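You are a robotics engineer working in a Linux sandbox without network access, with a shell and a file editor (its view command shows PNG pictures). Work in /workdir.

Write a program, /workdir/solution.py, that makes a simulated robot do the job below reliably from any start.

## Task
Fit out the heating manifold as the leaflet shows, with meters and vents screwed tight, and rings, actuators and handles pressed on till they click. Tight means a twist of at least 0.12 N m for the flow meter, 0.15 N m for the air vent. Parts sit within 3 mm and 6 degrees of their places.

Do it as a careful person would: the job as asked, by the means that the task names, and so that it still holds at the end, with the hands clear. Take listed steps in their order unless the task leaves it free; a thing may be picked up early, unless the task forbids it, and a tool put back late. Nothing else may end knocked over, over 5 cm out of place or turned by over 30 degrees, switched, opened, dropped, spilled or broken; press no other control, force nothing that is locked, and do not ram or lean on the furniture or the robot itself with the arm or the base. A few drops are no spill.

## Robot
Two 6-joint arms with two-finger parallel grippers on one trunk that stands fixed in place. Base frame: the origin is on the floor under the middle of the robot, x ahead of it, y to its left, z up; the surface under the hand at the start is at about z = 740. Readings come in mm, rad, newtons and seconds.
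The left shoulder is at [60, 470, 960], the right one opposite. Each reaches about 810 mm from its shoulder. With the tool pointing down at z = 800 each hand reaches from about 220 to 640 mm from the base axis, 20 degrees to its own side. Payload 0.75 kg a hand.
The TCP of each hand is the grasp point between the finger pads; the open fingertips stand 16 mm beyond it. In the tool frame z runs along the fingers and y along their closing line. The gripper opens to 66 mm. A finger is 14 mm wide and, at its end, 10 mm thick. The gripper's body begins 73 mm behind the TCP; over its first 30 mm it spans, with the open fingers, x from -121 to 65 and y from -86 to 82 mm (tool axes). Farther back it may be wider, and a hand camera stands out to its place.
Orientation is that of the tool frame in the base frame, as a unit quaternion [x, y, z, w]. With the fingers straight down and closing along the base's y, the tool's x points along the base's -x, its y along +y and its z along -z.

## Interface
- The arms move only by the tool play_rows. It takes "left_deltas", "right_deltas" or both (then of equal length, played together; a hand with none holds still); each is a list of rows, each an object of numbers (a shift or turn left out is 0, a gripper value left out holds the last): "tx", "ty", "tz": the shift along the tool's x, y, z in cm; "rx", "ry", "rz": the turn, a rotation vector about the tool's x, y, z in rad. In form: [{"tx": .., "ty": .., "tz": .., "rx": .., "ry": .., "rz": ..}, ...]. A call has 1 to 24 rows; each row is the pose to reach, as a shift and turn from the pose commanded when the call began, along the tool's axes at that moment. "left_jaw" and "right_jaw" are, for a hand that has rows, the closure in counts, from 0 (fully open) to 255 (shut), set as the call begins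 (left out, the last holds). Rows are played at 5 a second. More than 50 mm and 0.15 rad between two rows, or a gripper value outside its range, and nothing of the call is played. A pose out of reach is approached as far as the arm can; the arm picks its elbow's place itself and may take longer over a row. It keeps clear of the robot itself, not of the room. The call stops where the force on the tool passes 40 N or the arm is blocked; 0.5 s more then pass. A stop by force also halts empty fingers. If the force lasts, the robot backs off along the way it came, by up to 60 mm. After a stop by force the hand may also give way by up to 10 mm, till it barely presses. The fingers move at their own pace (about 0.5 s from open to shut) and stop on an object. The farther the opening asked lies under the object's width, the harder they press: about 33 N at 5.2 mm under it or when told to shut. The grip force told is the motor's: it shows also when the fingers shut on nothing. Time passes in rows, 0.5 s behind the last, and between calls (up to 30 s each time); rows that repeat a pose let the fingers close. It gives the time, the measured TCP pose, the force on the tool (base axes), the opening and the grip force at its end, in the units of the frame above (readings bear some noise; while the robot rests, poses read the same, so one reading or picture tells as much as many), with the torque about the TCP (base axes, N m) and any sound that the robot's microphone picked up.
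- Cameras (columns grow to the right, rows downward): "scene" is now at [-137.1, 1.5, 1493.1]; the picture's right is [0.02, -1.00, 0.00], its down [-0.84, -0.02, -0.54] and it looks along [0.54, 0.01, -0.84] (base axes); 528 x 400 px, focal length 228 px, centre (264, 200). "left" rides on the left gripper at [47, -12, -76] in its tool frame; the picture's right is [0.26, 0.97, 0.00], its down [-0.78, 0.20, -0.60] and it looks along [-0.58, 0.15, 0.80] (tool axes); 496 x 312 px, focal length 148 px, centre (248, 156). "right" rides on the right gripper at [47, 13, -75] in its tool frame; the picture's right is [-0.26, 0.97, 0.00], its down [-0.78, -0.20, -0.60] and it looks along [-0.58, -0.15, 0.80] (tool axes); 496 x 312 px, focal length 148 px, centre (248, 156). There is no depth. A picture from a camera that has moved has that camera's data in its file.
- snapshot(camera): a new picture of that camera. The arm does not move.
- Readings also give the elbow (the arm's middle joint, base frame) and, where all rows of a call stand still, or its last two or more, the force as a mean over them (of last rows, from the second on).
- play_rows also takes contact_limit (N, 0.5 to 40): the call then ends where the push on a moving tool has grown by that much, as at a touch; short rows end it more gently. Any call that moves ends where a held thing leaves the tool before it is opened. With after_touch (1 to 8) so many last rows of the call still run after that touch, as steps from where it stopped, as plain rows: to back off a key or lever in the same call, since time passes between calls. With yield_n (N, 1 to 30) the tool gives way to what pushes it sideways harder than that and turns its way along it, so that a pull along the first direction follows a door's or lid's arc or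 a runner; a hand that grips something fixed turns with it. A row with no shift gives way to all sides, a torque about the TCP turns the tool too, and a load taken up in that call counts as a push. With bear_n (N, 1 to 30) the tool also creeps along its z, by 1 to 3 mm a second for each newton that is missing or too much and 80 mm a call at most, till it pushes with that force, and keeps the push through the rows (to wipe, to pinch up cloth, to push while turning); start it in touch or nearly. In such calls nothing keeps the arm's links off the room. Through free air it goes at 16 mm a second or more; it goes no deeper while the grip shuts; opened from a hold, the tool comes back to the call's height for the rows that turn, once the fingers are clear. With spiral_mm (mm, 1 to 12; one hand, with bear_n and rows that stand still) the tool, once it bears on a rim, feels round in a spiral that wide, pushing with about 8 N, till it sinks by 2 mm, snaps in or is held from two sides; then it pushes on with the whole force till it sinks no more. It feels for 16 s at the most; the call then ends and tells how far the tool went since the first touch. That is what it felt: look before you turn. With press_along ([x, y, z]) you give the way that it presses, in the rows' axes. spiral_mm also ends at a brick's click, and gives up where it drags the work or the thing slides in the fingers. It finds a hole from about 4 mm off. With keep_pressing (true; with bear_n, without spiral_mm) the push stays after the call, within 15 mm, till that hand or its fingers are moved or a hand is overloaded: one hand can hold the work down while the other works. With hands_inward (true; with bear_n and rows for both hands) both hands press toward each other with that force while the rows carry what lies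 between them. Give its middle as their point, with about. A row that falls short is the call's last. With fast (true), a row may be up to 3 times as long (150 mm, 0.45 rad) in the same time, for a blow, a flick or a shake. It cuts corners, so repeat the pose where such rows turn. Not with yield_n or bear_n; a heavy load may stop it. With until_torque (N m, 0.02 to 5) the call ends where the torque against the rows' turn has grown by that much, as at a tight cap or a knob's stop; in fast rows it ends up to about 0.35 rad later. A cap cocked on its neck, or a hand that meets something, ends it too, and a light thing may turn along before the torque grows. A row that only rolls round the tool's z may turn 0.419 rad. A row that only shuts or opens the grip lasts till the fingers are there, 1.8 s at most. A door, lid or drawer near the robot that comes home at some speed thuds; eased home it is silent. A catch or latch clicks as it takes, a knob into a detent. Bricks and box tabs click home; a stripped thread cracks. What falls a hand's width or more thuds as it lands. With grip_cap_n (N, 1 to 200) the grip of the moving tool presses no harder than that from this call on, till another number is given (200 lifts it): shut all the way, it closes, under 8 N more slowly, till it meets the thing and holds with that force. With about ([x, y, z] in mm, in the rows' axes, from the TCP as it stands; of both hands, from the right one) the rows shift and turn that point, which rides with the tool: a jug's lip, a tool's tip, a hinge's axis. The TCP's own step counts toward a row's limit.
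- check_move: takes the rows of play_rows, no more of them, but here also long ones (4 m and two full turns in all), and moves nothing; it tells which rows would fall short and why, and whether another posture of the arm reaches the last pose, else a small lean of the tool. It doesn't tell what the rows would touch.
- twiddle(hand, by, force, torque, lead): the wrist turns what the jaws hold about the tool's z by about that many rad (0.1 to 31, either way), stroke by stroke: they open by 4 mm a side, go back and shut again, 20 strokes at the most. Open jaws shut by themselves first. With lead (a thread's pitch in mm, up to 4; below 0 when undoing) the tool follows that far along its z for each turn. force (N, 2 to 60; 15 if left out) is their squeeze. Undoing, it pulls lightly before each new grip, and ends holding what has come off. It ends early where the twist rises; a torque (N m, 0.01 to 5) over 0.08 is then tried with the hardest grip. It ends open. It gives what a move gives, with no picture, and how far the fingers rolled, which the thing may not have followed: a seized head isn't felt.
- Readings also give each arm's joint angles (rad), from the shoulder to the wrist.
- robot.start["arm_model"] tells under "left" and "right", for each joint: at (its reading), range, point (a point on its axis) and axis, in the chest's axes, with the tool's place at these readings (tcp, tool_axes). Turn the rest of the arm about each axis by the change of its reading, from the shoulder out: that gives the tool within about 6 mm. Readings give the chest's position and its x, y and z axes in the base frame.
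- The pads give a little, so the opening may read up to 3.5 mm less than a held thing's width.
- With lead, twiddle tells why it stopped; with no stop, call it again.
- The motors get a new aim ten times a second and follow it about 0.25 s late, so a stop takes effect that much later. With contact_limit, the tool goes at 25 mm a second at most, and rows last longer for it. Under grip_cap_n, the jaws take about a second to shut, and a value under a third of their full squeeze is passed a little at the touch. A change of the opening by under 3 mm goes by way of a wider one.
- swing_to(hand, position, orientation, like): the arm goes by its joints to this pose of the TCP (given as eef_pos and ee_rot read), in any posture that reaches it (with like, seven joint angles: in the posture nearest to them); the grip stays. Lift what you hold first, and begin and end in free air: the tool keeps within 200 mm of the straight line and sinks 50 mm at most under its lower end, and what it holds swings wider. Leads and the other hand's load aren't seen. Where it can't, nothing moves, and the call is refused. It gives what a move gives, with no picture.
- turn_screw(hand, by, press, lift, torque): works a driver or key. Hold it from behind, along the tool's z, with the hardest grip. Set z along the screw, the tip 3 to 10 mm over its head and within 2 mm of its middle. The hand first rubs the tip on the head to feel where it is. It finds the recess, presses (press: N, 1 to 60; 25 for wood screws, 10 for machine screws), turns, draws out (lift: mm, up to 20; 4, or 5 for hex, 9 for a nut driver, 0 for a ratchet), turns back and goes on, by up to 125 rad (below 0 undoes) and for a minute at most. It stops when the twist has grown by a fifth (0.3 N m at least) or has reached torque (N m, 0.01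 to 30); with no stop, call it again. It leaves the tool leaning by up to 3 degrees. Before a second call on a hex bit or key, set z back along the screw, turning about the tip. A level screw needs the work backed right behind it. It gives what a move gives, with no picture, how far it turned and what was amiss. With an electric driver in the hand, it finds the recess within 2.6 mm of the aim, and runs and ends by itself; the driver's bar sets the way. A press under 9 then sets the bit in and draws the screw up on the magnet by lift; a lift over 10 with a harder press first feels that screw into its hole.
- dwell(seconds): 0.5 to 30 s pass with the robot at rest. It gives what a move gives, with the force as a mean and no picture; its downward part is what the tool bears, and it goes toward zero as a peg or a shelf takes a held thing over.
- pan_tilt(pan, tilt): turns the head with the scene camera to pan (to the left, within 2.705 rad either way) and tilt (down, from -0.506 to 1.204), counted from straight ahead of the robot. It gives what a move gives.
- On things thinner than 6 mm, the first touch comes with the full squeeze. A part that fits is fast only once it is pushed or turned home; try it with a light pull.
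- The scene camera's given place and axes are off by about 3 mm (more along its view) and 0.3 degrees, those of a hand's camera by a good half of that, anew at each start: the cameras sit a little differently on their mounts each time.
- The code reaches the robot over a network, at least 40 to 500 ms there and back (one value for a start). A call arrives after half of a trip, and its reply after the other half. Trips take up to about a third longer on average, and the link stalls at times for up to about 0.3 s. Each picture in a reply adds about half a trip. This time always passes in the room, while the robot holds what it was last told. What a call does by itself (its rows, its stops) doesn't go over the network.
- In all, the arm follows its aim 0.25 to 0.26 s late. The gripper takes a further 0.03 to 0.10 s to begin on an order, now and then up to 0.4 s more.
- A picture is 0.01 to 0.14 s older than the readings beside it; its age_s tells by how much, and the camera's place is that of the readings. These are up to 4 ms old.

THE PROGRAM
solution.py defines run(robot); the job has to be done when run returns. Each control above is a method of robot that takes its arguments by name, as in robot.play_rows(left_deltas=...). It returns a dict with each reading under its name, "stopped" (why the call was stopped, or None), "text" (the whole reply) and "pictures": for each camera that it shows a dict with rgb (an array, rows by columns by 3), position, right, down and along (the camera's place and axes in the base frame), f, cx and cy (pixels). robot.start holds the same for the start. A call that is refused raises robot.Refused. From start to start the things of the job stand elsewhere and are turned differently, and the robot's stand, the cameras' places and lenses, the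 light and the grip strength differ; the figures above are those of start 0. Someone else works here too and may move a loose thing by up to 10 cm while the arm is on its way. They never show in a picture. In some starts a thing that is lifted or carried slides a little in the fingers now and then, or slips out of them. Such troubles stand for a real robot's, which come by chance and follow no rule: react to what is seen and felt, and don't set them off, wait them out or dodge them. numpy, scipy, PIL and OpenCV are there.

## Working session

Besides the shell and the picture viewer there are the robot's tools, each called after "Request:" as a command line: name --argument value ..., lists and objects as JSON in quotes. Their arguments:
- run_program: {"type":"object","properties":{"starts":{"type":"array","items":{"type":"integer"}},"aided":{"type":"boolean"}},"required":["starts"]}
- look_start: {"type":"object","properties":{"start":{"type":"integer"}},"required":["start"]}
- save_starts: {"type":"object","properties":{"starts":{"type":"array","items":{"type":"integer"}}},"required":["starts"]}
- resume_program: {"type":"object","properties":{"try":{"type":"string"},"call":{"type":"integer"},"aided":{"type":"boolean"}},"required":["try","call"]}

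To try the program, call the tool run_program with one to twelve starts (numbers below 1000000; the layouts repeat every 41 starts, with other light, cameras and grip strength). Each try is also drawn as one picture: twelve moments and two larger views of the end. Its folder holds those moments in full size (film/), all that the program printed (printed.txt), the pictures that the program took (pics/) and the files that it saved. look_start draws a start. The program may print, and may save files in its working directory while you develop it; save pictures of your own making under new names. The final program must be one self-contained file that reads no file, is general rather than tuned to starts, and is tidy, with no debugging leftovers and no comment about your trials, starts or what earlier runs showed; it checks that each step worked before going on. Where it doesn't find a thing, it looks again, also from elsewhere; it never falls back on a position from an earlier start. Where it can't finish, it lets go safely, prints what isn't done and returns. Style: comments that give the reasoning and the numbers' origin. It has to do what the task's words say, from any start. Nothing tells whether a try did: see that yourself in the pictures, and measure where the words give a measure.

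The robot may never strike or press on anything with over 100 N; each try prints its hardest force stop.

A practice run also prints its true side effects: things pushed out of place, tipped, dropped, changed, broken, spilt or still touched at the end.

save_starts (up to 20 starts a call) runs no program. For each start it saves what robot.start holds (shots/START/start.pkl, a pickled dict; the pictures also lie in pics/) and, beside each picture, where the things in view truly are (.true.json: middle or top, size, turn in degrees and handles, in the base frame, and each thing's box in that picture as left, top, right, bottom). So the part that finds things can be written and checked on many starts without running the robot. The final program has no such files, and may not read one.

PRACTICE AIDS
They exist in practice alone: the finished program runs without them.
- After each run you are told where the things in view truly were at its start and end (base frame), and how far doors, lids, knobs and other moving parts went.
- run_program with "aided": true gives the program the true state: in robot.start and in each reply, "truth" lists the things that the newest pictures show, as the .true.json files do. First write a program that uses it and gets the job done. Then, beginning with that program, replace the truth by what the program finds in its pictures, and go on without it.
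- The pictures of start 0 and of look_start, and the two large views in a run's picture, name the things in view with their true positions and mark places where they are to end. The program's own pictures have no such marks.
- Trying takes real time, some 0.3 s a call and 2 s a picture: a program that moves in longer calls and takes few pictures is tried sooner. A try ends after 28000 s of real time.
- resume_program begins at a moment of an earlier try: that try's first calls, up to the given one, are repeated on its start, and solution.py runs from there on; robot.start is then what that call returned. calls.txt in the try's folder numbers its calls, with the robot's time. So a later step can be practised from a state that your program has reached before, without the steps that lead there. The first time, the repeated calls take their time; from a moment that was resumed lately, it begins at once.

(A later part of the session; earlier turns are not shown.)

```bash
cd /workdir; cat src/f_scene.py
```

```text
from e_net import *  # DEV

# ---------------------------------------------------------------- what is where

def misfit(difference, weight):
    """Squared length of a difference, in spreads."""
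    return difference @ weight @ difference


def loosened(weight, spread):
    return np.linalg.inv(np.linalg.inv(weight) + spread ** 2 * np.eye(3))


def robust_mean(values, weights, start):
    """The weighted mean of vectors near start, and its weight; those some spreads off count little."""
    mean = start
    for _ in range(4):
        shares = [weight / (1 + misfit(value - mean, weight) / 8) for value, weight in zip(values, weights)]
        mean = np.linalg.solve(sum(shares), sum(share @ value for share, value in zip(shares, values)))
    return mean, sum(shares)


class Thing(Sighting):
    """Something that has been sighted, with its pose from all its sightings."""

    def __init__(self, sighting, scene):
        super().__init__(sighting.mark, sighting.middle, sighting.axis, sighting.wing)
        self.kind = KINDS[self.mark] if self.mark < PORT else None
        self.scene, self.sightings, self.belief = scene, [], 0.0
        self.add(sighting)

    def add(self, sighting):
        self.sightings = sorted(self.sightings, key=lambda s: -np.trace(s.axis_weight))[:11] + [sighting]
        # True things mostly get log odds over 3 from the finder, look-alikes under 1.
        self.belief = min(self.belief + np.clip(sighting.evidence / 3, 0, 1), 4.0)
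        self.middle, self.weight = robust_mean([s.middle for s in self.sightings], [s.weight for s in self.sightings], self.middle)
        self.fuse_axes()
        if self.kind:
            self.rest()
        elif self.mark == CORNER:
            covariance = np.linalg.inv(self.weight)
            self.middle = self.middle + covariance[2] * (TABLE_Z - self.middle[2]) / covariance[2, 2]

    def fuse_axes(self):
        """One picture may show a part end for end, so this starts from the axis that most agree with."""
        def agreeing(axis, other):
            return -axis if self.kind is RING and axis @ other < 0 else axis

        def support(candidate):
            return sum(np.trace(s.axis_weight) ** 0.5 * np.exp(-(angle(agreeing(s.axis, candidate.axis), candidate.axis) / 0.35) ** 2)
                       for s in self.sightings)

        best = max(self.sightings, key=support)
        axis, self.axis_weight = robust_mean([agreeing(s.axis, best.axis) for s in self.sightings],
                                             [s.axis_weight for s in self.sightings], best.axis)
        self.axis = agreeing(unit(axis), EZ)
        if is_winged(self.mark):
            self.wing = np.linalg.eigh(sum(np.trace(s.weight) * np.outer(s.wing, s.wing) for s in self.sightings))[1][:, 2]

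    def rest(self):
        """Sharpens the pose by what holds the part up: a picture tells height less well than the flat table does."""
        tilt = angle(self.axis, EZ) / DEG
        floors, level = self.scene.floors_at(self.middle, self.kind.radius + 2)
        # Only these tilts are stable on level ground; in a sleeve or at an edge others are, too.
        nearest = min([0, 180] + list(self.kind.rests), key=lambda rest: abs(rest - tilt))
        if abs(nearest - tilt) < (12 if level else 4):
            self.axis = unit(self.axis * [1, 1, 0] + 1e-9 * EX) * np.sin(nearest * DEG) + EZ * np.cos(nearest * DEG)
        if is_winged(self.mark) and abs(self.wing[2]) < 0.12:
            self.wing = unit(self.wing * [1, 1, 0])
        covariance = np.linalg.inv(self.weight)
        gap = min((floor + self.kind.lowest(self.pose[:3, :3]) - self.middle[2] for floor in floors), key=abs)
        variance = covariance[2, 2] + (0.5 if level else 1.0) ** 2
        if abs(gap) < 1.5 + 2.5 * variance ** 0.5:
            self.middle = self.middle + covariance[2] * gap / variance
            self.weight = self.weight + np.outer(EZ, EZ) / (variance - covariance[2, 2])

    def doubt(self, touched=False):
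        """Lets the next pictures decide where it is; if it was touched, also how it lies."""
        if touched:
            self.sightings = [Sighting(self.mark, self.middle, self.axis, self.wing, 3.0, 0.3)]
        for s in self.sightings:
            s.middle, s.weight = self.middle, np.eye(3) / (4.0 * len(self.sightings))
        self.weight = np.eye(3) / 4.0


class Fixture:
    """The manifold or the board: a known pattern of marks, standing on the table at some x, y and yaw."""

    def __init__(self):
        self.state, self.weight = None, None
        self.agreeing = 0      # marks that the last picture showed in their places
        self.missed = 0        # marks looked for in vain since it was last seen well

    @property
    def pose(self):
        return pose([*self.state[:2], TABLE_Z], turn(self.state[2] * EZ))

    def find(self, things, marks, least):
        """Tries every yaw with every thing as every mark of its class; keeps the pose that explains the most."""
        pairs = [(thing, local[:3, 3]) for thing in things for mark, local in marks
                 if thing.mark == mark and abs(thing.middle[2] - TABLE_Z - local[2, 3]) < 10]
        if len(pairs) < least:
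            return False
        seen, local = np.array([t.middle[:2] for t, _ in pairs]), np.array([local for _, local in pairs])
        worth = np.array([min(thing.belief, 3) for thing, _ in pairs])
        best = (0,)
        for yaw in np.arange(0, 360, 1.5) * DEG:
            origins = seen - (local @ turn(yaw * EZ).T)[:, :2]
            distances = norm(origins[:, None] - origins)
            scores = np.exp(-(distances / 5) ** 2) @ worth
            if scores.max() > best[0]:
                best = scores.max(), [*origins[scores.argmax()], yaw], distances[scores.argmax()] < 7
        if np.sum(best[2]) < least:
            return False
        self.state, self.weight, self.missed = np.array(best[1]), np.diag([0.01, 0.01, 100.0]), 0
        self.update([pair for pair, agrees in zip(pairs, best[2]) if agrees])
        return True

    def update(self, pairs):
        """Takes in (sighting, where that lies in the fixture's frame) pairs; returns how many agree."""
        before, weight, agreeing = self.state, self.weight, 0
        for _ in range(5):
            weight, pull, agreeing = self.weight.copy(), self.weight @ (before - self.state), 0
            for sighting, local in pairs:
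                lever = self.pose[:3, :3] @ local
                miss = sighting.middle - self.pose[:3, 3] - lever
                slope = np.column_stack([EX, EY, np.cross(EZ, lever)])
                off = misfit(miss, sighting.weight)
                share = slope.T @ sighting.weight / (1 + off / 6)
                weight, pull, agreeing = weight + share @ slope, pull + share @ miss, agreeing + (off < 20)
            self.state = self.state + np.linalg.solve(weight, pull)
        self.weight = weight
        return agreeing

    def doubt(self, spread):
        """It may have shifted by this much, and turned by as much at 150 mm from its middle."""
        self.weight = np.linalg.inv(np.linalg.inv(self.weight) + np.diag([spread, spread, spread / 150]) ** 2)


class Scene:
    """Keeps track of the manifold, the board, the loose parts and whatever else is in the way."""

    def __init__(self):
        self.eyes, self.seats = Eyes(), leaflet_steps()
        self.manifold, self.board = Fixture(), Fixture()
        self.things = []
        self.table_edge = 0.0      # x of the table's near edge
        self.located = False       # whether the manifold and the board have been found

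    @property
    def lost(self):
        """Whether a few pictures in a row have failed to show the manifold or the board where it was."""
        return max(self.manifold.missed, self.board.missed) > 24

    def parts(self, kind=None):
        """The loose parts, the surest first."""
        return sorted((t for t in self.things if t.kind and kind in (None, t.kind)), key=lambda t: -t.belief)

    def forget(self, thing):
        self.things = [t for t in self.things if t is not thing]

    def expect(self, kind, placed):
        """Notes a part that has just been set down."""
        self.things.append(Thing(Sighting(kind.index, placed[:3, 3], placed[:3, 2], placed[:3, 1], 2.0, 0.1), self))
        self.things[-1].belief = 2.5

    def missing(self, kind):
        """How many more parts of a kind are needed than are known to lie about."""
        return sum(seat.kind is kind and not seat.filled for seat in self.seats) - sum(t.belief > 1.2 for t in self.parts(kind))

    def seat_pose(self, seat):
        return self.manifold.pose @ seat.local

    def seat_around(self, thing):
        """The open seat that a loose part has got into or onto, if any."""
        for seat in self.seats:
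            x, y, out = apply(inverse(self.seat_pose(seat)), [thing.middle])[0]
            if seat.kind is thing.kind and not seat.filled and np.hypot(x, y) < 12 and -6 < out < seat.mouth + 5:
                return seat
        return None

    def floors_at(self, point, radius):
        """The heights on which a part at this point may rest, and whether the ground there is level and bare."""
        if not self.located:
            return (TABLE_Z, TABLE_Z + BOARD_HEIGHT), False
        local = apply(inverse(self.board.pose), [point])[0]
        outside = np.max(np.abs(local[:2]) - BOARD_HALF)
        floors = [TABLE_Z] * int(outside > -radius) + [TABLE_Z + BOARD_HEIGHT] * int(outside < 4)
        by_sleeve = any(np.hypot(local[0] - x, local[1] - y) < r + radius for x, y, r, _ in SLEEVES)
        return floors, len(floors) == 1 and not by_sleeve

    def in_work_area(self, points):
        """The kit's own stretch of the table: from 75 mm past the manifold to 230 mm past the board."""
        return ((apply(inverse(self.manifold.pose), points)[..., 0] < 205)
                & np.all(apply(inverse(self.board.pose), points)[..., :2] < [330, 400], -1))

    def plausible(self, sighting):
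        """Whether a sighting can be what it is taken for, rather than a print on the leaflet or a fitted part."""
        height = sighting.middle[2] - TABLE_Z
        if not -25 < height < (35 if sighting.mark == CORNER else 215):
            return False
        if not self.located:
            return True
        local = apply(inverse(self.manifold.pose), [sighting.middle])[0]
        if sighting.mark >= PORT:
            return sighting.mark != CORNER or (-760 < local[0] < 160 and local[1] > 90)
        on_manifold = abs(local[0] + 40) < 185 and abs(local[1]) < 80
        if any(seat.filled and norm(local - seat.middle) < (22 if seat.kind.index == sighting.mark else 12) for seat in self.seats):
            return False
        # A bare port looks much like a ring or a cap.
        if (any(norm(local - mark + 4 * EZ) < 9 for _, mark in MANIFOLD_MARKS)
                and not any(seat.kind.index == sighting.mark and norm(local - seat.middle) < 15 for seat in self.seats)):
            return False
        return self.in_work_area([sighting.middle])[0] and (height < 75 or on_manifold)

    def manifold_marks(self):
        """The marks that are not covered, and the fitted parts that show well, as (class, pose in the manifold's frame)."""
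        filled = [seat for seat in self.seats if seat.filled]
        marks = [(mark, pose(local, swing(EZ, EX) if mark in (INLET, PLUG) else np.eye(3))) for mark, local in MANIFOLD_MARKS
                 if all(norm((local - seat.middle)[:2]) > 10 for seat in filled)]
        return marks + [(seat.kind.index, seat.local) for seat in filled if seat.done and seat.kind not in (RING, INSERT)]

    def observe(self, view, search=True):
        """Takes in a picture. Without search, only the manifold is looked at."""
        if self.located:
            self.follow(view, self.manifold, self.manifold_marks())
            if search:
                self.follow(view, self.board, BOARD_MARKS)
        if not search:
            return
        expected = [t for t in self.things if view.shows(t.middle, 420) and (t.kind or t.mark >= PACK or not self.located)]
        proposed = [p for p in self.eyes.propose(view) if not PORT <= p.mark <= SLEEVE or not self.located]
        for guess in proposed:
            if PORT <= guess.mark <= PACK:
                guess.axis = -EY if guess.mark in (INLET, PLUG) else EZ
        guesses = [s for s in self.eyes.refine(view, proposed + expected, 1) if s.seen > 0.1]
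        sightings = []
        for s in sorted(self.eyes.refine(view, guesses, 2), key=lambda s: s.blur):
            ray = unit(s.middle - view.eye)
            held = view.load and (norm(s.middle - (view.tool @ view.load.pose)[:3, 3]) < 35 or view.hides(s.middle))
            if s.seen > 0.5 and self.plausible(s) and not held:
                twin = next((o for o in sightings if o.mark == s.mark and norm(np.cross(o.middle - s.middle, ray)) < 9), s)
                twin.evidence = max(twin.evidence, s.evidence)
                sightings += [s] * (twin is s)
        unseen = list(expected)
        for s in sightings:
            offs = [misfit(s.middle - t.middle, np.linalg.inv(np.linalg.inv(s.weight) + np.linalg.inv(t.weight) + 2 * np.eye(3)))
                    if t.mark == s.mark else np.inf for t in self.things]
            if offs and min(offs) < 20:
                thing = self.things[np.argmin(offs)]
                thing.add(s)
                # The refiner alone takes too much for what it is told to expect, so the finder has to agree where it looks.
                if s.evidence > -1.5 or angle(thing.middle - view.eye, -EZ) > Eyes.CONE - 4 * DEG:
                    unseen = [t for t in unseen if t is not thing]
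            elif s.evidence > 0.7:
                self.things.append(Thing(s, self))
        for thing in unseen:
            if not view.hides(thing.middle):
                # A close look from above counts most; from afar, other parts may be in the way.
                thing.belief -= np.interp(norm((thing.middle - view.eye) * [1.6, 1.6, 1]), [220, 480], [1.6, 0.25])
        self.tidy()

    def follow(self, view, fixture, marks):
        """Corrects a fixture's pose by those of its marks that the picture shows."""
        marks = [(mark, local, fixture.pose @ local) for mark, local in marks]
        marks = [m for m in marks if view.shows(m[2][:3, 3], 330) and not view.hides(m[2][:3, 3])]
        sightings = self.eyes.refine(view, [Sighting(mark, t[:3, 3], t[:3, 2], t[:3, 1]) for mark, _, t in marks])
        fixture.doubt(0.3)
        fixture.agreeing = fixture.update([(s, m[1][:3, 3]) for s, m in zip(sightings, marks) if s.seen > 0.6])
        fixture.missed = 0 if fixture.agreeing >= max(2, 0.4 * len(marks)) else fixture.missed + len(marks)

    def tidy(self):
        """Drops what is no longer believed in, and the less certain of two parts in one place."""
        def clash(thing, surer):
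            if thing.kind and surer.kind:
                return surer.kind.contains(apply(inverse(surer.pose), [thing.middle]), 3)[0]
            return thing.mark == surer.mark and norm(thing.middle - surer.middle) < (10 if thing.mark < PACK else 30)

        kept = []
        for thing in sorted(self.things, key=lambda t: -t.belief):
            if thing.belief > 0.2 and not any(norm(thing.middle - t.middle) < 45 and clash(thing, t) for t in kept):
                kept.append(thing)
        self.things = kept

    def locate(self):
        """Finds the manifold and the board among the marks sighted so far."""
        self.located = self.manifold.find(self.things, self.manifold_marks(), 6) and self.board.find(self.things, BOARD_MARKS, 4)
        if self.located:
            self.things = [t for t in self.things if not PORT <= t.mark <= SLEEVE and self.plausible(t)]
            for thing in self.parts():
                thing.rest()
        return self.located

    def leaflet_feet(self):
        """The two foot corners of the kit's leaflet, the right one first, or None. They lie 420 mm apart, roughly along y."""
        corners = [t for t in self.things if t.mark == CORNER and t.belief > 0.6]
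        pairs = [(a, b) for a in corners for b in corners if abs(norm(b.middle - a.middle) - 420) < 15
                 and b.middle[1] - a.middle[1] > 395 and apply(inverse(self.board.pose), [b.middle])[0, 1] < 100]
        return max(pairs, key=lambda pair: pair[0].belief * pair[1].belief, default=None)

    def leaflets(self):
        """The poses of the standing leaflets, each at its right foot corner."""
        feet = self.leaflet_feet()
        if feet:
            standing = [(feet[0].middle, feet[1].middle - feet[0].middle)]
        else:      # not made out: take it to stand right behind the manifold and the board
            standing = [((self.board.pose @ pose([150, y, 0]))[:3, 3], EY) for y in (-560, -380)]
        # A corner farther to the left belongs to the neighbouring job's leaflet.
        standing += [(t.middle, EY) for t in self.things if t.mark == CORNER and t.belief > 1.5
                     and apply(inverse(self.board.pose), [t.middle])[0, 1] > 100]
        return [pose(corner, np.column_stack([unit(foot), unit(np.cross(foot, EZ)), EZ])) for corner, foot in standing]

    def solids(self, without=(), bare=None):
        """Everything that the hands must keep clear of, less some things and what the part on the seat bare will cover."""
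        stand = [block((0, 195), (-900, 900), (0, 840)), block((0, TRUNK_FRONT), (-250, 250), (0, 1600))]
        if not self.located:
            # Nothing is known: anything may stand as high as the manifold, bare or fitted, and a leaflet behind it.
            return np.concatenate([stand, [block((0, 900), (-900, 900), (0, TABLE_Z + 135 + 40 * self.seats[0].filled))],
                                   apply(pose([540, 900, TABLE_Z], turn(-np.pi / 2 * EZ)), LEAFLET_SOLIDS * [4.3, 1, 1])])
        manifold, board = self.manifold.pose, self.board.pose
        groups = [stand, apply(manifold, MANIFOLD_SOLIDS), apply(board, BOARD_SOLIDS),
                  # The neighbouring jobs on both sides.
                  apply(manifold, [block((205, 900), (-300, 500), (0, 130))]),
                  apply(board, [block((-300, 500), (400, 900), (0, 30)), block((225, 500), (400, 900), (0, 280))])]
        groups += [apply(self.seat_pose(seat), seat.kind.solids) for seat in self.seats if seat.filled]
        groups += [apply(leaflet, LEAFLET_SOLIDS) for leaflet in self.leaflets()]
        for thing in self.things:
            if thing.kind and thing not in without:
                groups.append(apply(thing.pose, thing.kind.solids))
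            elif thing.mark == PACK and thing.belief > 1.5:
                groups.append([post(43, 0, TABLE_Z + 20, thing.middle[:2])])
        solids = np.concatenate(groups)
        if bare is None:
            return solids
        cover = np.abs(apply(bare.local, bare.kind.points) - bare.middle).max(0)[:2] + 1
        return solids[np.any(np.abs(apply(inverse(manifold), solids) - bare.middle)[..., :2] > cover, (1, 2))]
```

```bash
cd /workdir; cat src/g_plan.py
```

```text
from f_scene import *  # DEV

# ---------------------------------------------------------------- room for the hand

def box_points(low, high, step):
    """Points on the faces of a box."""
    axes = [np.linspace(a, b, int(np.ceil((b - a) / step)) + 1) for a, b in zip(low, high)]
    grid = np.stack(np.meshgrid(*axes), -1).reshape(-1, 3)
    return grid[((grid == low) | (grid == high)).any(1)]


# The gripper in the tool frame. Fingers: shut, but thickened by the least play of 3.5 mm a side.
# Body: the rail, the hand's camera, the housing on the other side, and the wrist.
FINGERS = np.array([[x, side * y, z] for z in (16, 11, 5, -2, -10, -19, -29, -40, -51, -62, -73) for side in (-1, 1)
                    for x in finger_half_width(z) * np.linspace(-1, 1, 3 if z > -5 else 5)
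                    for y in (0.01, 3.5 + finger_thickness(z))], np.float32)
BODY = np.vstack([box_points(np.array(low), np.array(high), 24) for low, high in (
    ((-20, -84, -80), (20, 84, PALM)), ((35, -22, -73), (58, 22, -72)), ((64, -22, -90), (65, 22, -83)),
    ((-121, -24, -97), (-38, 24, -96)), ((-121, -24, -135), (-120, 24, -116)),
    ((-38, -35, -225), (32, 35, -90)))]).astype(np.float32)
BODY = BODY[np.unique(np.round(BODY / 12), axis=0, return_index=True)[1]]


def finger_points(tools, widths):
    """The fingers at these poses, set for parts of these widths."""
    tools = tools.astype(np.float32)
    spread = (np.asarray(widths)[..., None] / 2 * tools[..., :3, 1]).astype(np.float32)
    return apply(tools, FINGERS) + np.sign(FINGERS[:, 1:2]) * spread[..., None, :]


class Heights:
    """A plan of how high things stand, 1 mm a cell, widened by several margins."""

    CORNER, SHAPE = np.array([100, -850]), (780, 1600)
    MARGINS = (1.5, 3.5, 5.5, 8.5, 16.5)
    PLAY = (3.5, 4.5, 5.5, 7.0)      # how far beside a part each finger opens, for each of the first four
    TRAVEL_FLOOR = TABLE_Z + 98      # over a flow meter on the board, in case one has been moved

    def __init__(self, solids):
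        plan = np.full(self.SHAPE, 10 * TABLE_Z, np.uint16)      # in tenths of a millimetre
        for solid in sorted(solids, key=lambda s: s[:, 2].max()):
            outline = cv2.convexHull(np.round(16 * (solid[:, :2] - self.CORNER)[:, ::-1]).astype(np.int32))
            cv2.fillConvexPoly(plan, outline, round(10 * solid[:, 2].max()), shift=4)
        self.plans = [cv2.dilate(plan, np.ones((3, 3)))]
        for step in np.diff(self.MARGINS).astype(int):
            disc = norm(pixel_grid((-step, -step), (2 * step + 1,) * 2)) < step + 0.4
            self.plans.append(cv2.dilate(self.plans[-1], disc.astype(np.uint8)))

    def cells(self, points):
        rows, columns = (np.clip(points[..., k] + np.float32(0.5 - self.CORNER[k]), 0, self.SHAPE[k] - 1).astype(np.int32) for k in (0, 1))
        return rows * self.SHAPE[1] + columns

    def gap(self, points, level):
        """How far a set of points (last but one axis) stays above everything."""
        return (points[..., 2] - np.float32(0.1) * self.plans[level].take(self.cells(points))).min(-1)

    def room(self, tools, widths, eased=0):
        """For each pose the number of margins (0 to 4) by which the fingers pass; 0 if the body doesn't.

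        The more the limits are eased (0 to 2), the closer the hand may come to things.
        """
        room = np.zeros(len(tools), int)
        left = np.flatnonzero(self.gap(apply(tools.astype(np.float32), BODY), 3 - eased) > 6 - 2.7 * eased)
        fingers = finger_points(tools[left], np.broadcast_to(widths, len(tools))[left])
        for level in range(4):
            free = self.gap(fingers, level) > (1.2, -1.5, -2.5)[eased]
            left, fingers = left[free], fingers[free]
            room[left] += 1
        return room

    def free_to_travel(self, tools, arm):
        """Whether the hand and its load keep well clear of everything at these poses."""
        points = [finger_points(tools, arm.opening), apply(tools, BODY)]
        if arm.load:
            points.append(apply(tools @ arm.load.pose, arm.load.kind.points))
        points = np.concatenate(points, -2)
        points[..., 0] = np.maximum(points[..., 0], TRUNK_FRONT + 20)      # the robot keeps clear of its trunk by itself
        return (self.gap(points, 4) > 14) & (points[..., 2].min(-1) > self.TRAVEL_FLOOR)

    def spots(self, radius, table_edge):
        """Places on the table or the board with level ground within a radius, and how far that reaches."""
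        plan = self.plans[0][::4, ::4]
        level = (cv2.morphologyEx(plan, cv2.MORPH_GRADIENT, np.ones((2, 2))) == 0) & (plan < 10 * (TABLE_Z + BOARD_HEIGHT + 1))
        level[:max(0, int(table_edge + 10 - self.CORNER[0]) // 4)] = False
        reach = 4 * cv2.distanceTransform(level.astype(np.uint8), cv2.DIST_L2, 5)
        cells = np.argwhere(reach > radius)
        return np.column_stack([4 * cells + self.CORNER, plan[tuple(cells.T)] / 10]), reach[tuple(cells.T)]


# ---------------------------------------------------------------- grasps and plans
#
# Plans are compared by a cost in which 1 is about as bad as leaning the hand by 45 degrees.

# tool: the tool's pose in the part's frame as the fingers come; held: the same once they have shut.
# width: what they shut to; span: what they have to clear when open.
GRASP = np.dtype([("tool", float, (4, 4)), ("held", float, (4, 4)), ("width", float), ("span", float), ("cost", float)])


def square_grasps(kind):
    """The grasps that close squarely across a part's axis; the fingers may come at any angle to it.

    Held at 45 degrees, a lying part is brought upright by leaning the hand over from one side to the other.
    """
    found = []
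    x, z = np.meshgrid(np.arange(-27, 27.1), np.arange(0.25, kind.length, 0.5) - kind.length / 2)
    # A handle may be held across its thickness, at the hub or on a wing, or by the wings' ends.
    for across, aside in ((0, 0), (0, -21), (0, 21), (1, 0)) if kind.winged else ((1, 0),):
        # How far the part stands out toward a finger, over the plane in which the finger lies.
        relief = np.zeros_like(x)
        for s in kind.stack:
            half = s[across] * (np.abs(x) < s[1 - across]) if kind.winged else np.sqrt(np.maximum(s[0] ** 2 - x ** 2, 0))
            relief = np.maximum(relief, half * (z > s[-2]) * (z < s[-1]))
        points, relief = np.column_stack([x[relief > 0], 0 * x[relief > 0], z[relief > 0]]), relief[relief > 0]
        side = pose(np.zeros(3), turn((1 - across) * np.pi / 2 * EZ))
        for slant, hold, depth in itertools.product(range(-144, 145, 8), kind.holds, (0, 4, 8, 11, 14.5)):
            along = turn(slant * DEG * EY) @ -EZ
            tool = tool_pose(aside * EX + (hold - kind.length / 2) * EZ - depth * along, along, EY)
            u, _, w = apply(inverse(tool), points).T
            inside = np.minimum(FINGER_TIP - w, finger_half_width(w) - np.abs(u))
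            half = relief[inside > -1.5].max()
            touched = (inside > 0.5) & (w > -10) & (relief > half - 0.15)
            if not touched.any() or w.min() < PALM + 14:
                continue
            # A short line of contact lets the part swivel, and one near the pad's rim may be missed.
            line, margin = np.ptp(points[touched, 2]), inside[touched].max()
            if line >= 5 and margin >= 2.4:
                # Thin stems and wings, a handle's span and a hexagon's corners are poor holds.
                poor = half > 25 or half < 5 or (kind is METER and half > 12)
                found.append((side @ tool, side @ tool, 2 * half, 2 * half,
                              0.25 * max(0, 6 - margin) + 0.15 * max(0, 9 - line)
                              + 0.01 * abs(hold - kind.holds[0]) + 0.8 * poor + 0.05 * abs(aside)))
    return np.array(found, GRASP)


def awkward_grasps(kind, square):
    """Grasps that only serve to get a hemmed-in part into the open."""
    # With half the usual play, or askew, so that closing swings a slim part into line; a light
    # handle gives way the most.
    found = [(tool, held, width, span - 3.5, cost + 1.5) for tool, held, width, span, cost in square]
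    slim = square[square["width"] < 24]
    for tip, swivel in itertools.product((0, -17, 17, -28, 28), (0, -17, 17)) if kind.winged else ((-17, 0), (17, 0)):
        askew = np.hypot(tip, swivel) * DEG
        twist = pose(8 * EZ) @ pose(np.zeros(3), turn([tip * DEG, 0, swivel * DEG])) @ pose(-8 * EZ)
        # The pads meet the part over some 16 mm, which takes that much more opening.
        found += [(tool @ twist, held, width, (span + 16 * np.sin(askew)) / np.cos(askew), cost + 1.5 + 2 * askew)
                  for tool, held, width, span, cost in slim if askew]
    # End to end along the part's axis; a handle by the height of one wing.
    ends = [([0, y, 3.5], 14) for y in (-17, 17)] if kind.winged else [([0, 0, 0], kind.length)] * (kind.length < 55)
    for (middle, width), azimuth, depth in itertools.product(ends, range(0, 360, 15) if kind.winged else [0], (6, 10, 13.5)):
        along = heading(azimuth * DEG)
        tool = tool_pose(middle - depth * along, along, EZ)
        found.append((tool, tool, width, width, 1.5 + 0.05 * depth))
    return np.array(found, GRASP)


def frames_of(kind, placed):
    """All the poses in which a part would look as it does at this one."""
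    frames = placed @ kind.symmetries
    return np.concatenate([frames, frames @ pose(np.zeros(3), turn(np.pi * EY))]) if kind is RING else frames


CAP_TILT = 14 * DEG      # enough for the upper rim to lead the lower one by 8 mm
STRAIGHT_UP = pose(60 * EZ)


def tipped(frame, tilt):
    """A level cap's pose once it has been turned about its upper inner rim, so that its lower rim stands back."""
    rim = frame[:3, 3] - CAP.length / 2 * frame[:3, 2] + 17 * EZ
    return pose(rim, turn(tilt * np.cross(frame[:3, 2], EZ))) @ shifted(frame, -rim)


class Plan:
    """To take a thing, seen as lying in a frame, with an arm by a grasp; cost counts all that follows, too."""

    def __init__(self, cost, thing, arm, grasp, frame):
        self.cost, self.thing, self.arm, self.grasp, self.frame = cost, thing, arm, grasp, frame
        self.seat = None      # where to fit it, or else ...
        self.rest = None      # ... the pose at which to set it down, or else ...
        self.avoid = None     # ... it goes anywhere in the open, maybe away from this point


class Drag:
    """To press on a thing with shut fingers, from a tool pose, and slide it along the ground by a shift."""

    def __init__(self, cost, thing, arm, start, shift):
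        self.cost, self.thing, self.arm, self.start, self.shift = cost, thing, arm, start, shift


class Planner:
    DETOUR = 2.5         # setting a part down and taking it up again
    EASY = 3.2           # up to this, a part is taken as it lies

    def __init__(self, scene, arms):
        self.scene, self.arms = scene, arms
        self.square = {kind: square_grasps(kind) for kind in KINDS}
        self.any_grasp = {kind: np.concatenate([square, awkward_grasps(kind, square)]) for kind, square in self.square.items()}
        self.setbacks = []      # tool poses at which something went wrong

    def rate(self, arms, heights, tools, spans, away=STRAIGHT_UP, eased=0):
        """Each arm's cost of working at these tool poses; inf where the hand can't, or can't leave by the move away.

        Plans are made with stricter limits than they are carried out with (eased), as no grip comes out quite as planned.
        """
        costs = np.full((len(arms), len(tools)), np.inf)
        lean, skew = np.arccos(np.clip(-tools[:, 2, 2], -1, 1)), np.abs(tools[:, 2, 1])
        left = np.flatnonzero((lean < (58 + 5 * eased) * DEG) & (skew < 0.7 + 0.05 * eased))
        for arm, row in zip(arms, costs):
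            q = np.stack([arm.joints(tools[left]), arm.joints(away @ tools[left])])
            # Leave the joints some room for corrections, more so where the elbow or the wrist is nearly straight.
            slack = np.minimum(q - JOINT_LOW, JOINT_HIGH - q).min((0, 2))
            straight = np.minimum(q[..., 2] - 0.48, q[..., 4] - 0.32).min(0)
            strain = np.maximum(0, 1 - straight / 0.38) + 0.15 * np.abs(q[0, :, 3]) + 0.04 * np.abs(q[0, :, 5])
            row[left] = np.where((slack > 0.06 - 0.028 * eased) & (straight > -0.04 * eased), strain, np.inf)
        left = np.flatnonzero(np.isfinite(costs).any(0))
        passed = [tools[left]] if away[2, 2] == 1 else [tools[left], away @ tools[left]]      # a tilt needs room of its own
        room = np.min([heights.room(t, np.broadcast_to(spans, len(tools))[left], eased) for t in passed], 0)
        costs[:, left] += np.array([np.inf, 2.5, 1.0, 0.3, 0.0])[room] + (lean[left] / (45 * DEG)) ** 2 + 1.5 * skew[left]
        for setback in self.setbacks:
            distance, rotation = apart(tools[left], setback)
            costs[:, left] += 1.2 * np.exp(-(distance / 20) ** 2 - (rotation / 0.6) ** 2)
        return costs

    def options(self, heights, kind, placed, grasps, away=STRAIGHT_UP, eased=0):
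        """For each arm and grasp, the least cost of holding a part at this pose, and the frame that gives it."""
        frames = frames_of(kind, placed)
        table = np.stack([self.rate(self.arms, heights, (batch[:, None] @ grasps["tool"]).reshape(-1, 4, 4),
                                    np.tile(grasps["span"], len(batch)), away, eased).reshape(len(self.arms), len(batch), -1)
                          for batch in np.split(frames, max(1, len(frames) // 12))], 1).reshape(len(self.arms), len(frames), -1)
        return table.min(1), frames[table.argmin(1)]

    def takings(self, thing, grasps, gone=(), eased=0):
        """The options for taking a thing up, if some other things were gone."""
        seat = self.scene.seat_around(thing)
        return self.options(Heights(self.scene.solids([thing, *gone], seat)), thing.kind, thing.pose, grasps, self.away_from(seat), eased)

    def fittings(self, seat, gone):
        """For each arm and square grasp, the cost of fitting a part held so, if some things were gone."""
        grasps = self.square[seat.kind]
        return grasps["cost"] + self.options(Heights(self.scene.solids(gone, seat)), seat.kind, self.scene.seat_pose(seat),
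                                             grasps, self.away_from(seat))[0]

    def away_from(self, seat):
        """The move that takes a part from a seat, or from the ground, back along the way by which it comes."""
        if seat is None:
            return STRAIGHT_UP
        placed = self.scene.seat_pose(seat)
        if seat.kind is CAP:
            return tipped(shifted(placed, 12 * placed[:3, 2] + 4 * EZ), CAP_TILT) @ inverse(placed)
        return pose((seat.mouth + 40) * EZ)

    def resting_places(self, heights, kind, tilts, arm=None, avoid=None):
        """(cost, pose) for setting a part down, maybe by a given arm: where both get at it, and where either does with ease."""
        places = []
        for tilt in tilts:
            upright = tilt in (0, 180)
            spots, reach = heights.spots(12 + (kind.radius if upright else norm(kind.points).max()), self.scene.table_edge)
            # Near the table's edge a part might roll off, and near the manifold it would be in the way.
            costs = np.maximum(60 - reach, 0) / 40 + np.maximum(self.scene.table_edge + 90 - spots[:, 0], 0) / 50
            costs[~self.scene.in_work_area(spots) | (apply(inverse(self.scene.manifold.pose), spots)[:, 0] > -235)] = np.inf
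            if arm:
                costs += np.maximum(norm(spots[:, :2] - arm.shoulder[:2]) - 560, 0) / 3
            if avoid is not None:
                costs += np.maximum(230 - norm(spots[:, :2] - avoid[:2]), 0) / 15
            # An upright hand works best from 330 to 530 mm from its shoulder.
            stretch = [(np.maximum(np.abs(norm(spots[:, :2] - a.shoulder[:2]) - 430) - 100, 0) / 90) ** 2 for a in self.arms]
            for strain in [sum(stretch)] * (6 if upright else 2) + stretch * (2 if upright else 1):
                if not np.isfinite(costs).any():
                    break
                best = np.argmin(costs + strain)
                for azimuth in np.arange(0, 180 if upright else 360, 30) if kind.winged or not upright else (0,):
                    rotation = turn(azimuth * DEG * EZ) @ turn(tilt * DEG * EY)
                    places.append((costs[best] + kind.rests[tilt], pose(spots[best] + kind.lowest(rotation) * EZ, rotation)))
                costs[norm(spots - spots[best]) < 35] = np.inf
        return places

    def fitting(self, thing, seat):
        """The first step of the best way to get a thing onto a seat, or None."""
        kind, grasps = thing.kind, self.square[thing.kind]
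        taking, frames = self.takings(thing, grasps)
        if np.isinf(taking).all():
            return None
        heights, holding = Heights(self.scene.solids([thing])), grasps["cost"]
        fitting = self.fittings(seat, [thing])
        total, rests = taking + fitting, np.full(taking.shape, None)
        places, tables = [], []
        # Resting places are dear to rate, so each batch is only tried if the plan is still poor.
        for batch, good in (([0], self.DETOUR), ([tilt for tilt in kind.rests if tilt], 2 * self.DETOUR + 2)):
            if total.min() < fitting.min() + good + 0.5:
                break
            more = self.resting_places(heights, kind, batch)
            places, tables = places + more, tables + [self.options(heights, kind, rest, grasps)[0] for _, rest in more]
            if not places:
                continue
            onward, table = fitting, np.array(tables)
            for _ in range(3):      # the cost from having it in hand, with up to three more stops
                from_place = (table + onward).min((1, 2)) + [cost for cost, _ in places] + self.DETOUR
                by_place = table + holding + from_place[:, None, None]
                onward = np.minimum(fitting, by_place.min(0))
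            better = taking + by_place.min(0) < total
            total, rests = np.where(better, taking + by_place.min(0), total), np.where(better, by_place.argmin(0), rests)
        best = np.unravel_index(total.argmin(), total.shape)
        if np.isinf(total[best]):
            return None
        plan = Plan(total[best], thing, self.arms[best[0]], grasps[best[1]], frames[best])
        plan.seat, plan.rest = (seat, None) if rests[best] is None else (None, places[rests[best]][1])
        return plan

    def moving(self, thing, avoid=None, eased=0):
        """The best way to take a thing by any grasp at all and put it in the open, or None."""
        grasps = self.any_grasp[thing.kind]
        costs, frames = self.takings(thing, grasps, eased=eased)
        costs = costs + grasps["cost"]
        best = np.unravel_index(costs.argmin(), costs.shape)
        if np.isinf(costs[best]):
            return None
        plan = Plan(costs[best], thing, self.arms[best[0]], grasps[best[1]], frames[best])
        plan.avoid = avoid
        return plan

    def clearing(self, thing, grasps):
        """A plan that moves another part out of the way to a thing, if that makes taking it much easier."""
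        def ease(gone):
            return (self.takings(thing, grasps, gone)[0] + grasps["cost"]).min()

        # A leaning hand reaches over parts up to 230 mm away.
        gone = sorted((t for t in self.scene.parts() if t is not thing and norm(t.middle - thing.middle) < 230),
                      key=lambda t: -norm(t.middle - thing.middle))
        now, freed = ease([]), ease(gone)
        if now < self.EASY or not freed + 1.5 < now:
            return None
        for other in list(gone):
            if ease([t for t in gone if t is not other]) <= min(max(freed + 0.7, self.EASY), now - 1.5):
                gone.remove(other)
        return min(filter(None, (self.moving(other, thing.middle) for other in gone)), key=lambda plan: plan.cost, default=None)

    def dragging(self, thing):
        """The best way to slide a thing that is out of any good grasp's reach to a better place, or None."""
        kind, grasps, shut = thing.kind, self.square[thing.kind], -7      # shut fingers need no play
        heights, points = Heights(self.scene.solids([thing])), apply(thing.pose, np.vstack([kind.points, kind.points / 2]))

        def rate(tools):
            """The fingertips may sink by 4 mm under the thing's top."""
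            return np.minimum(*(self.rate(self.arms, heights, shifted(tools, -4 * EZ), shut, eased=e) + 1.5 * e for e in (1, 2)))

        # The fingertips' lowest corner is set on the thing's top; the nearer to its middle, the less it tips.
        tools = np.array([pointing_down(0 * EZ, yaw * DEG, lean * DEG * heading(azimuth * DEG)) for yaw in range(0, 360, 10)
                          for lean in range(0, 57, 7) for azimuth in range(0, 360, 12 if lean else 360)])
        corners = finger_points(tools, shut)
        lowness = np.exp(corners[..., 2:].min(1, keepdims=True) - corners[..., 2:])
        tools = shifted(tools, -(lowness * corners).sum(1) / lowness.sum(1))
        top = points[points[:, 2] > points[:, 2].max() - 1]
        asides = np.unique(np.round(np.multiply.outer([0, 0.3, 0.5, 0.7], top[::len(top) // 6 + 1] - top.mean(0)).reshape(-1, 3) / 5), axis=0) * 5
        starts = np.concatenate([shifted(tools, top.mean(0) + aside) for aside in asides])
        tipping = np.repeat(0.01 * norm(asides) ** 2, len(tools))
        best = np.argsort(np.concatenate([rate(batch).min(0) for batch in np.split(starts, len(asides))]) + tipping)[:300]
        starts, tipping, drags = starts[best], tipping[best], []
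        for way in heading(np.arange(0, 360, 20) * DEG):
            costs = rate(starts)
            for length in range(15, 121, 15):
                # Under the load the sticking joints fall some 10 mm short.
                end, shift = shifted(thing.pose, length * way), (length + 10) * way
                costs = np.maximum(costs, rate(shifted(starts, shift)))
                if heights.gap(points + length * way, 0) < -3 or end[0, 3] < self.scene.table_edge + 50 or np.isinf(costs).all():
                    break
                ease = min((self.options(heights, kind, end, grasps)[0] + grasps["cost"]).min(), 12)
                k, i = np.unravel_index((costs + tipping).argmin(), costs.shape)
                nearer = norm(thing.middle - self.arms[k].shoulder) - norm(end[:3, 3] - self.arms[k].shoulder)
                if ease < 12 or nearer > 0:
                    drags.append(Drag(3 + (costs[k, i] + tipping[i] + ease) / 2 - nearer / 100, thing, self.arms[k], starts[i], shift))
        return min(drags, key=lambda drag: drag.cost, default=None)

    def blockers(self, seat):
        """The loose parts that have got onto a seat, or else those that hem it in."""
        near = [t for t in self.scene.parts() if norm(t.middle - self.scene.seat_pose(seat)[:3, 3]) < 150]
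        now = self.fittings(seat, []).min() if near else 0
        return ([t for t in near if self.scene.seat_around(t) is seat]
                or [t for t in near if now > self.EASY and self.fittings(seat, [t]).min() + 2 < now])

    def freeing(self, thing, avoid=None):
        """The best way to get a thing that can't be fitted from where it lies into the open, or None."""
        plan = self.clearing(thing, self.square[thing.kind]) or self.moving(thing, avoid)
        if (not plan or plan.cost > 4.5) and thing.middle[2] < TABLE_Z + 60:
            plan = min(filter(None, (plan, self.dragging(thing))), key=lambda plan: plan.cost, default=None)
        return plan or self.clearing(thing, self.any_grasp[thing.kind]) or self.moving(thing, avoid, eased=1)

    def next_step(self, seat):
        """What to do next for a seat, or None."""
        blockers = self.blockers(seat)
        for thing in blockers:
            plan = self.freeing(thing, thing.middle)
            if plan:
                return plan
        if any(self.scene.seat_around(thing) is seat for thing in blockers):
            return None
        things = self.scene.parts(seat.kind)
        plans = [self.fitting(thing, seat) for thing in things]
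        # Something seen only once may be a mistake.
        plan = min(filter(None, plans), key=lambda plan: plan.cost + 2 * max(0, 2 - plan.thing.belief), default=None)
        if plan:
            return self.clearing(plan.thing, self.square[seat.kind]) or plan
        return next(filter(None, map(self.freeing, things)), None)
```

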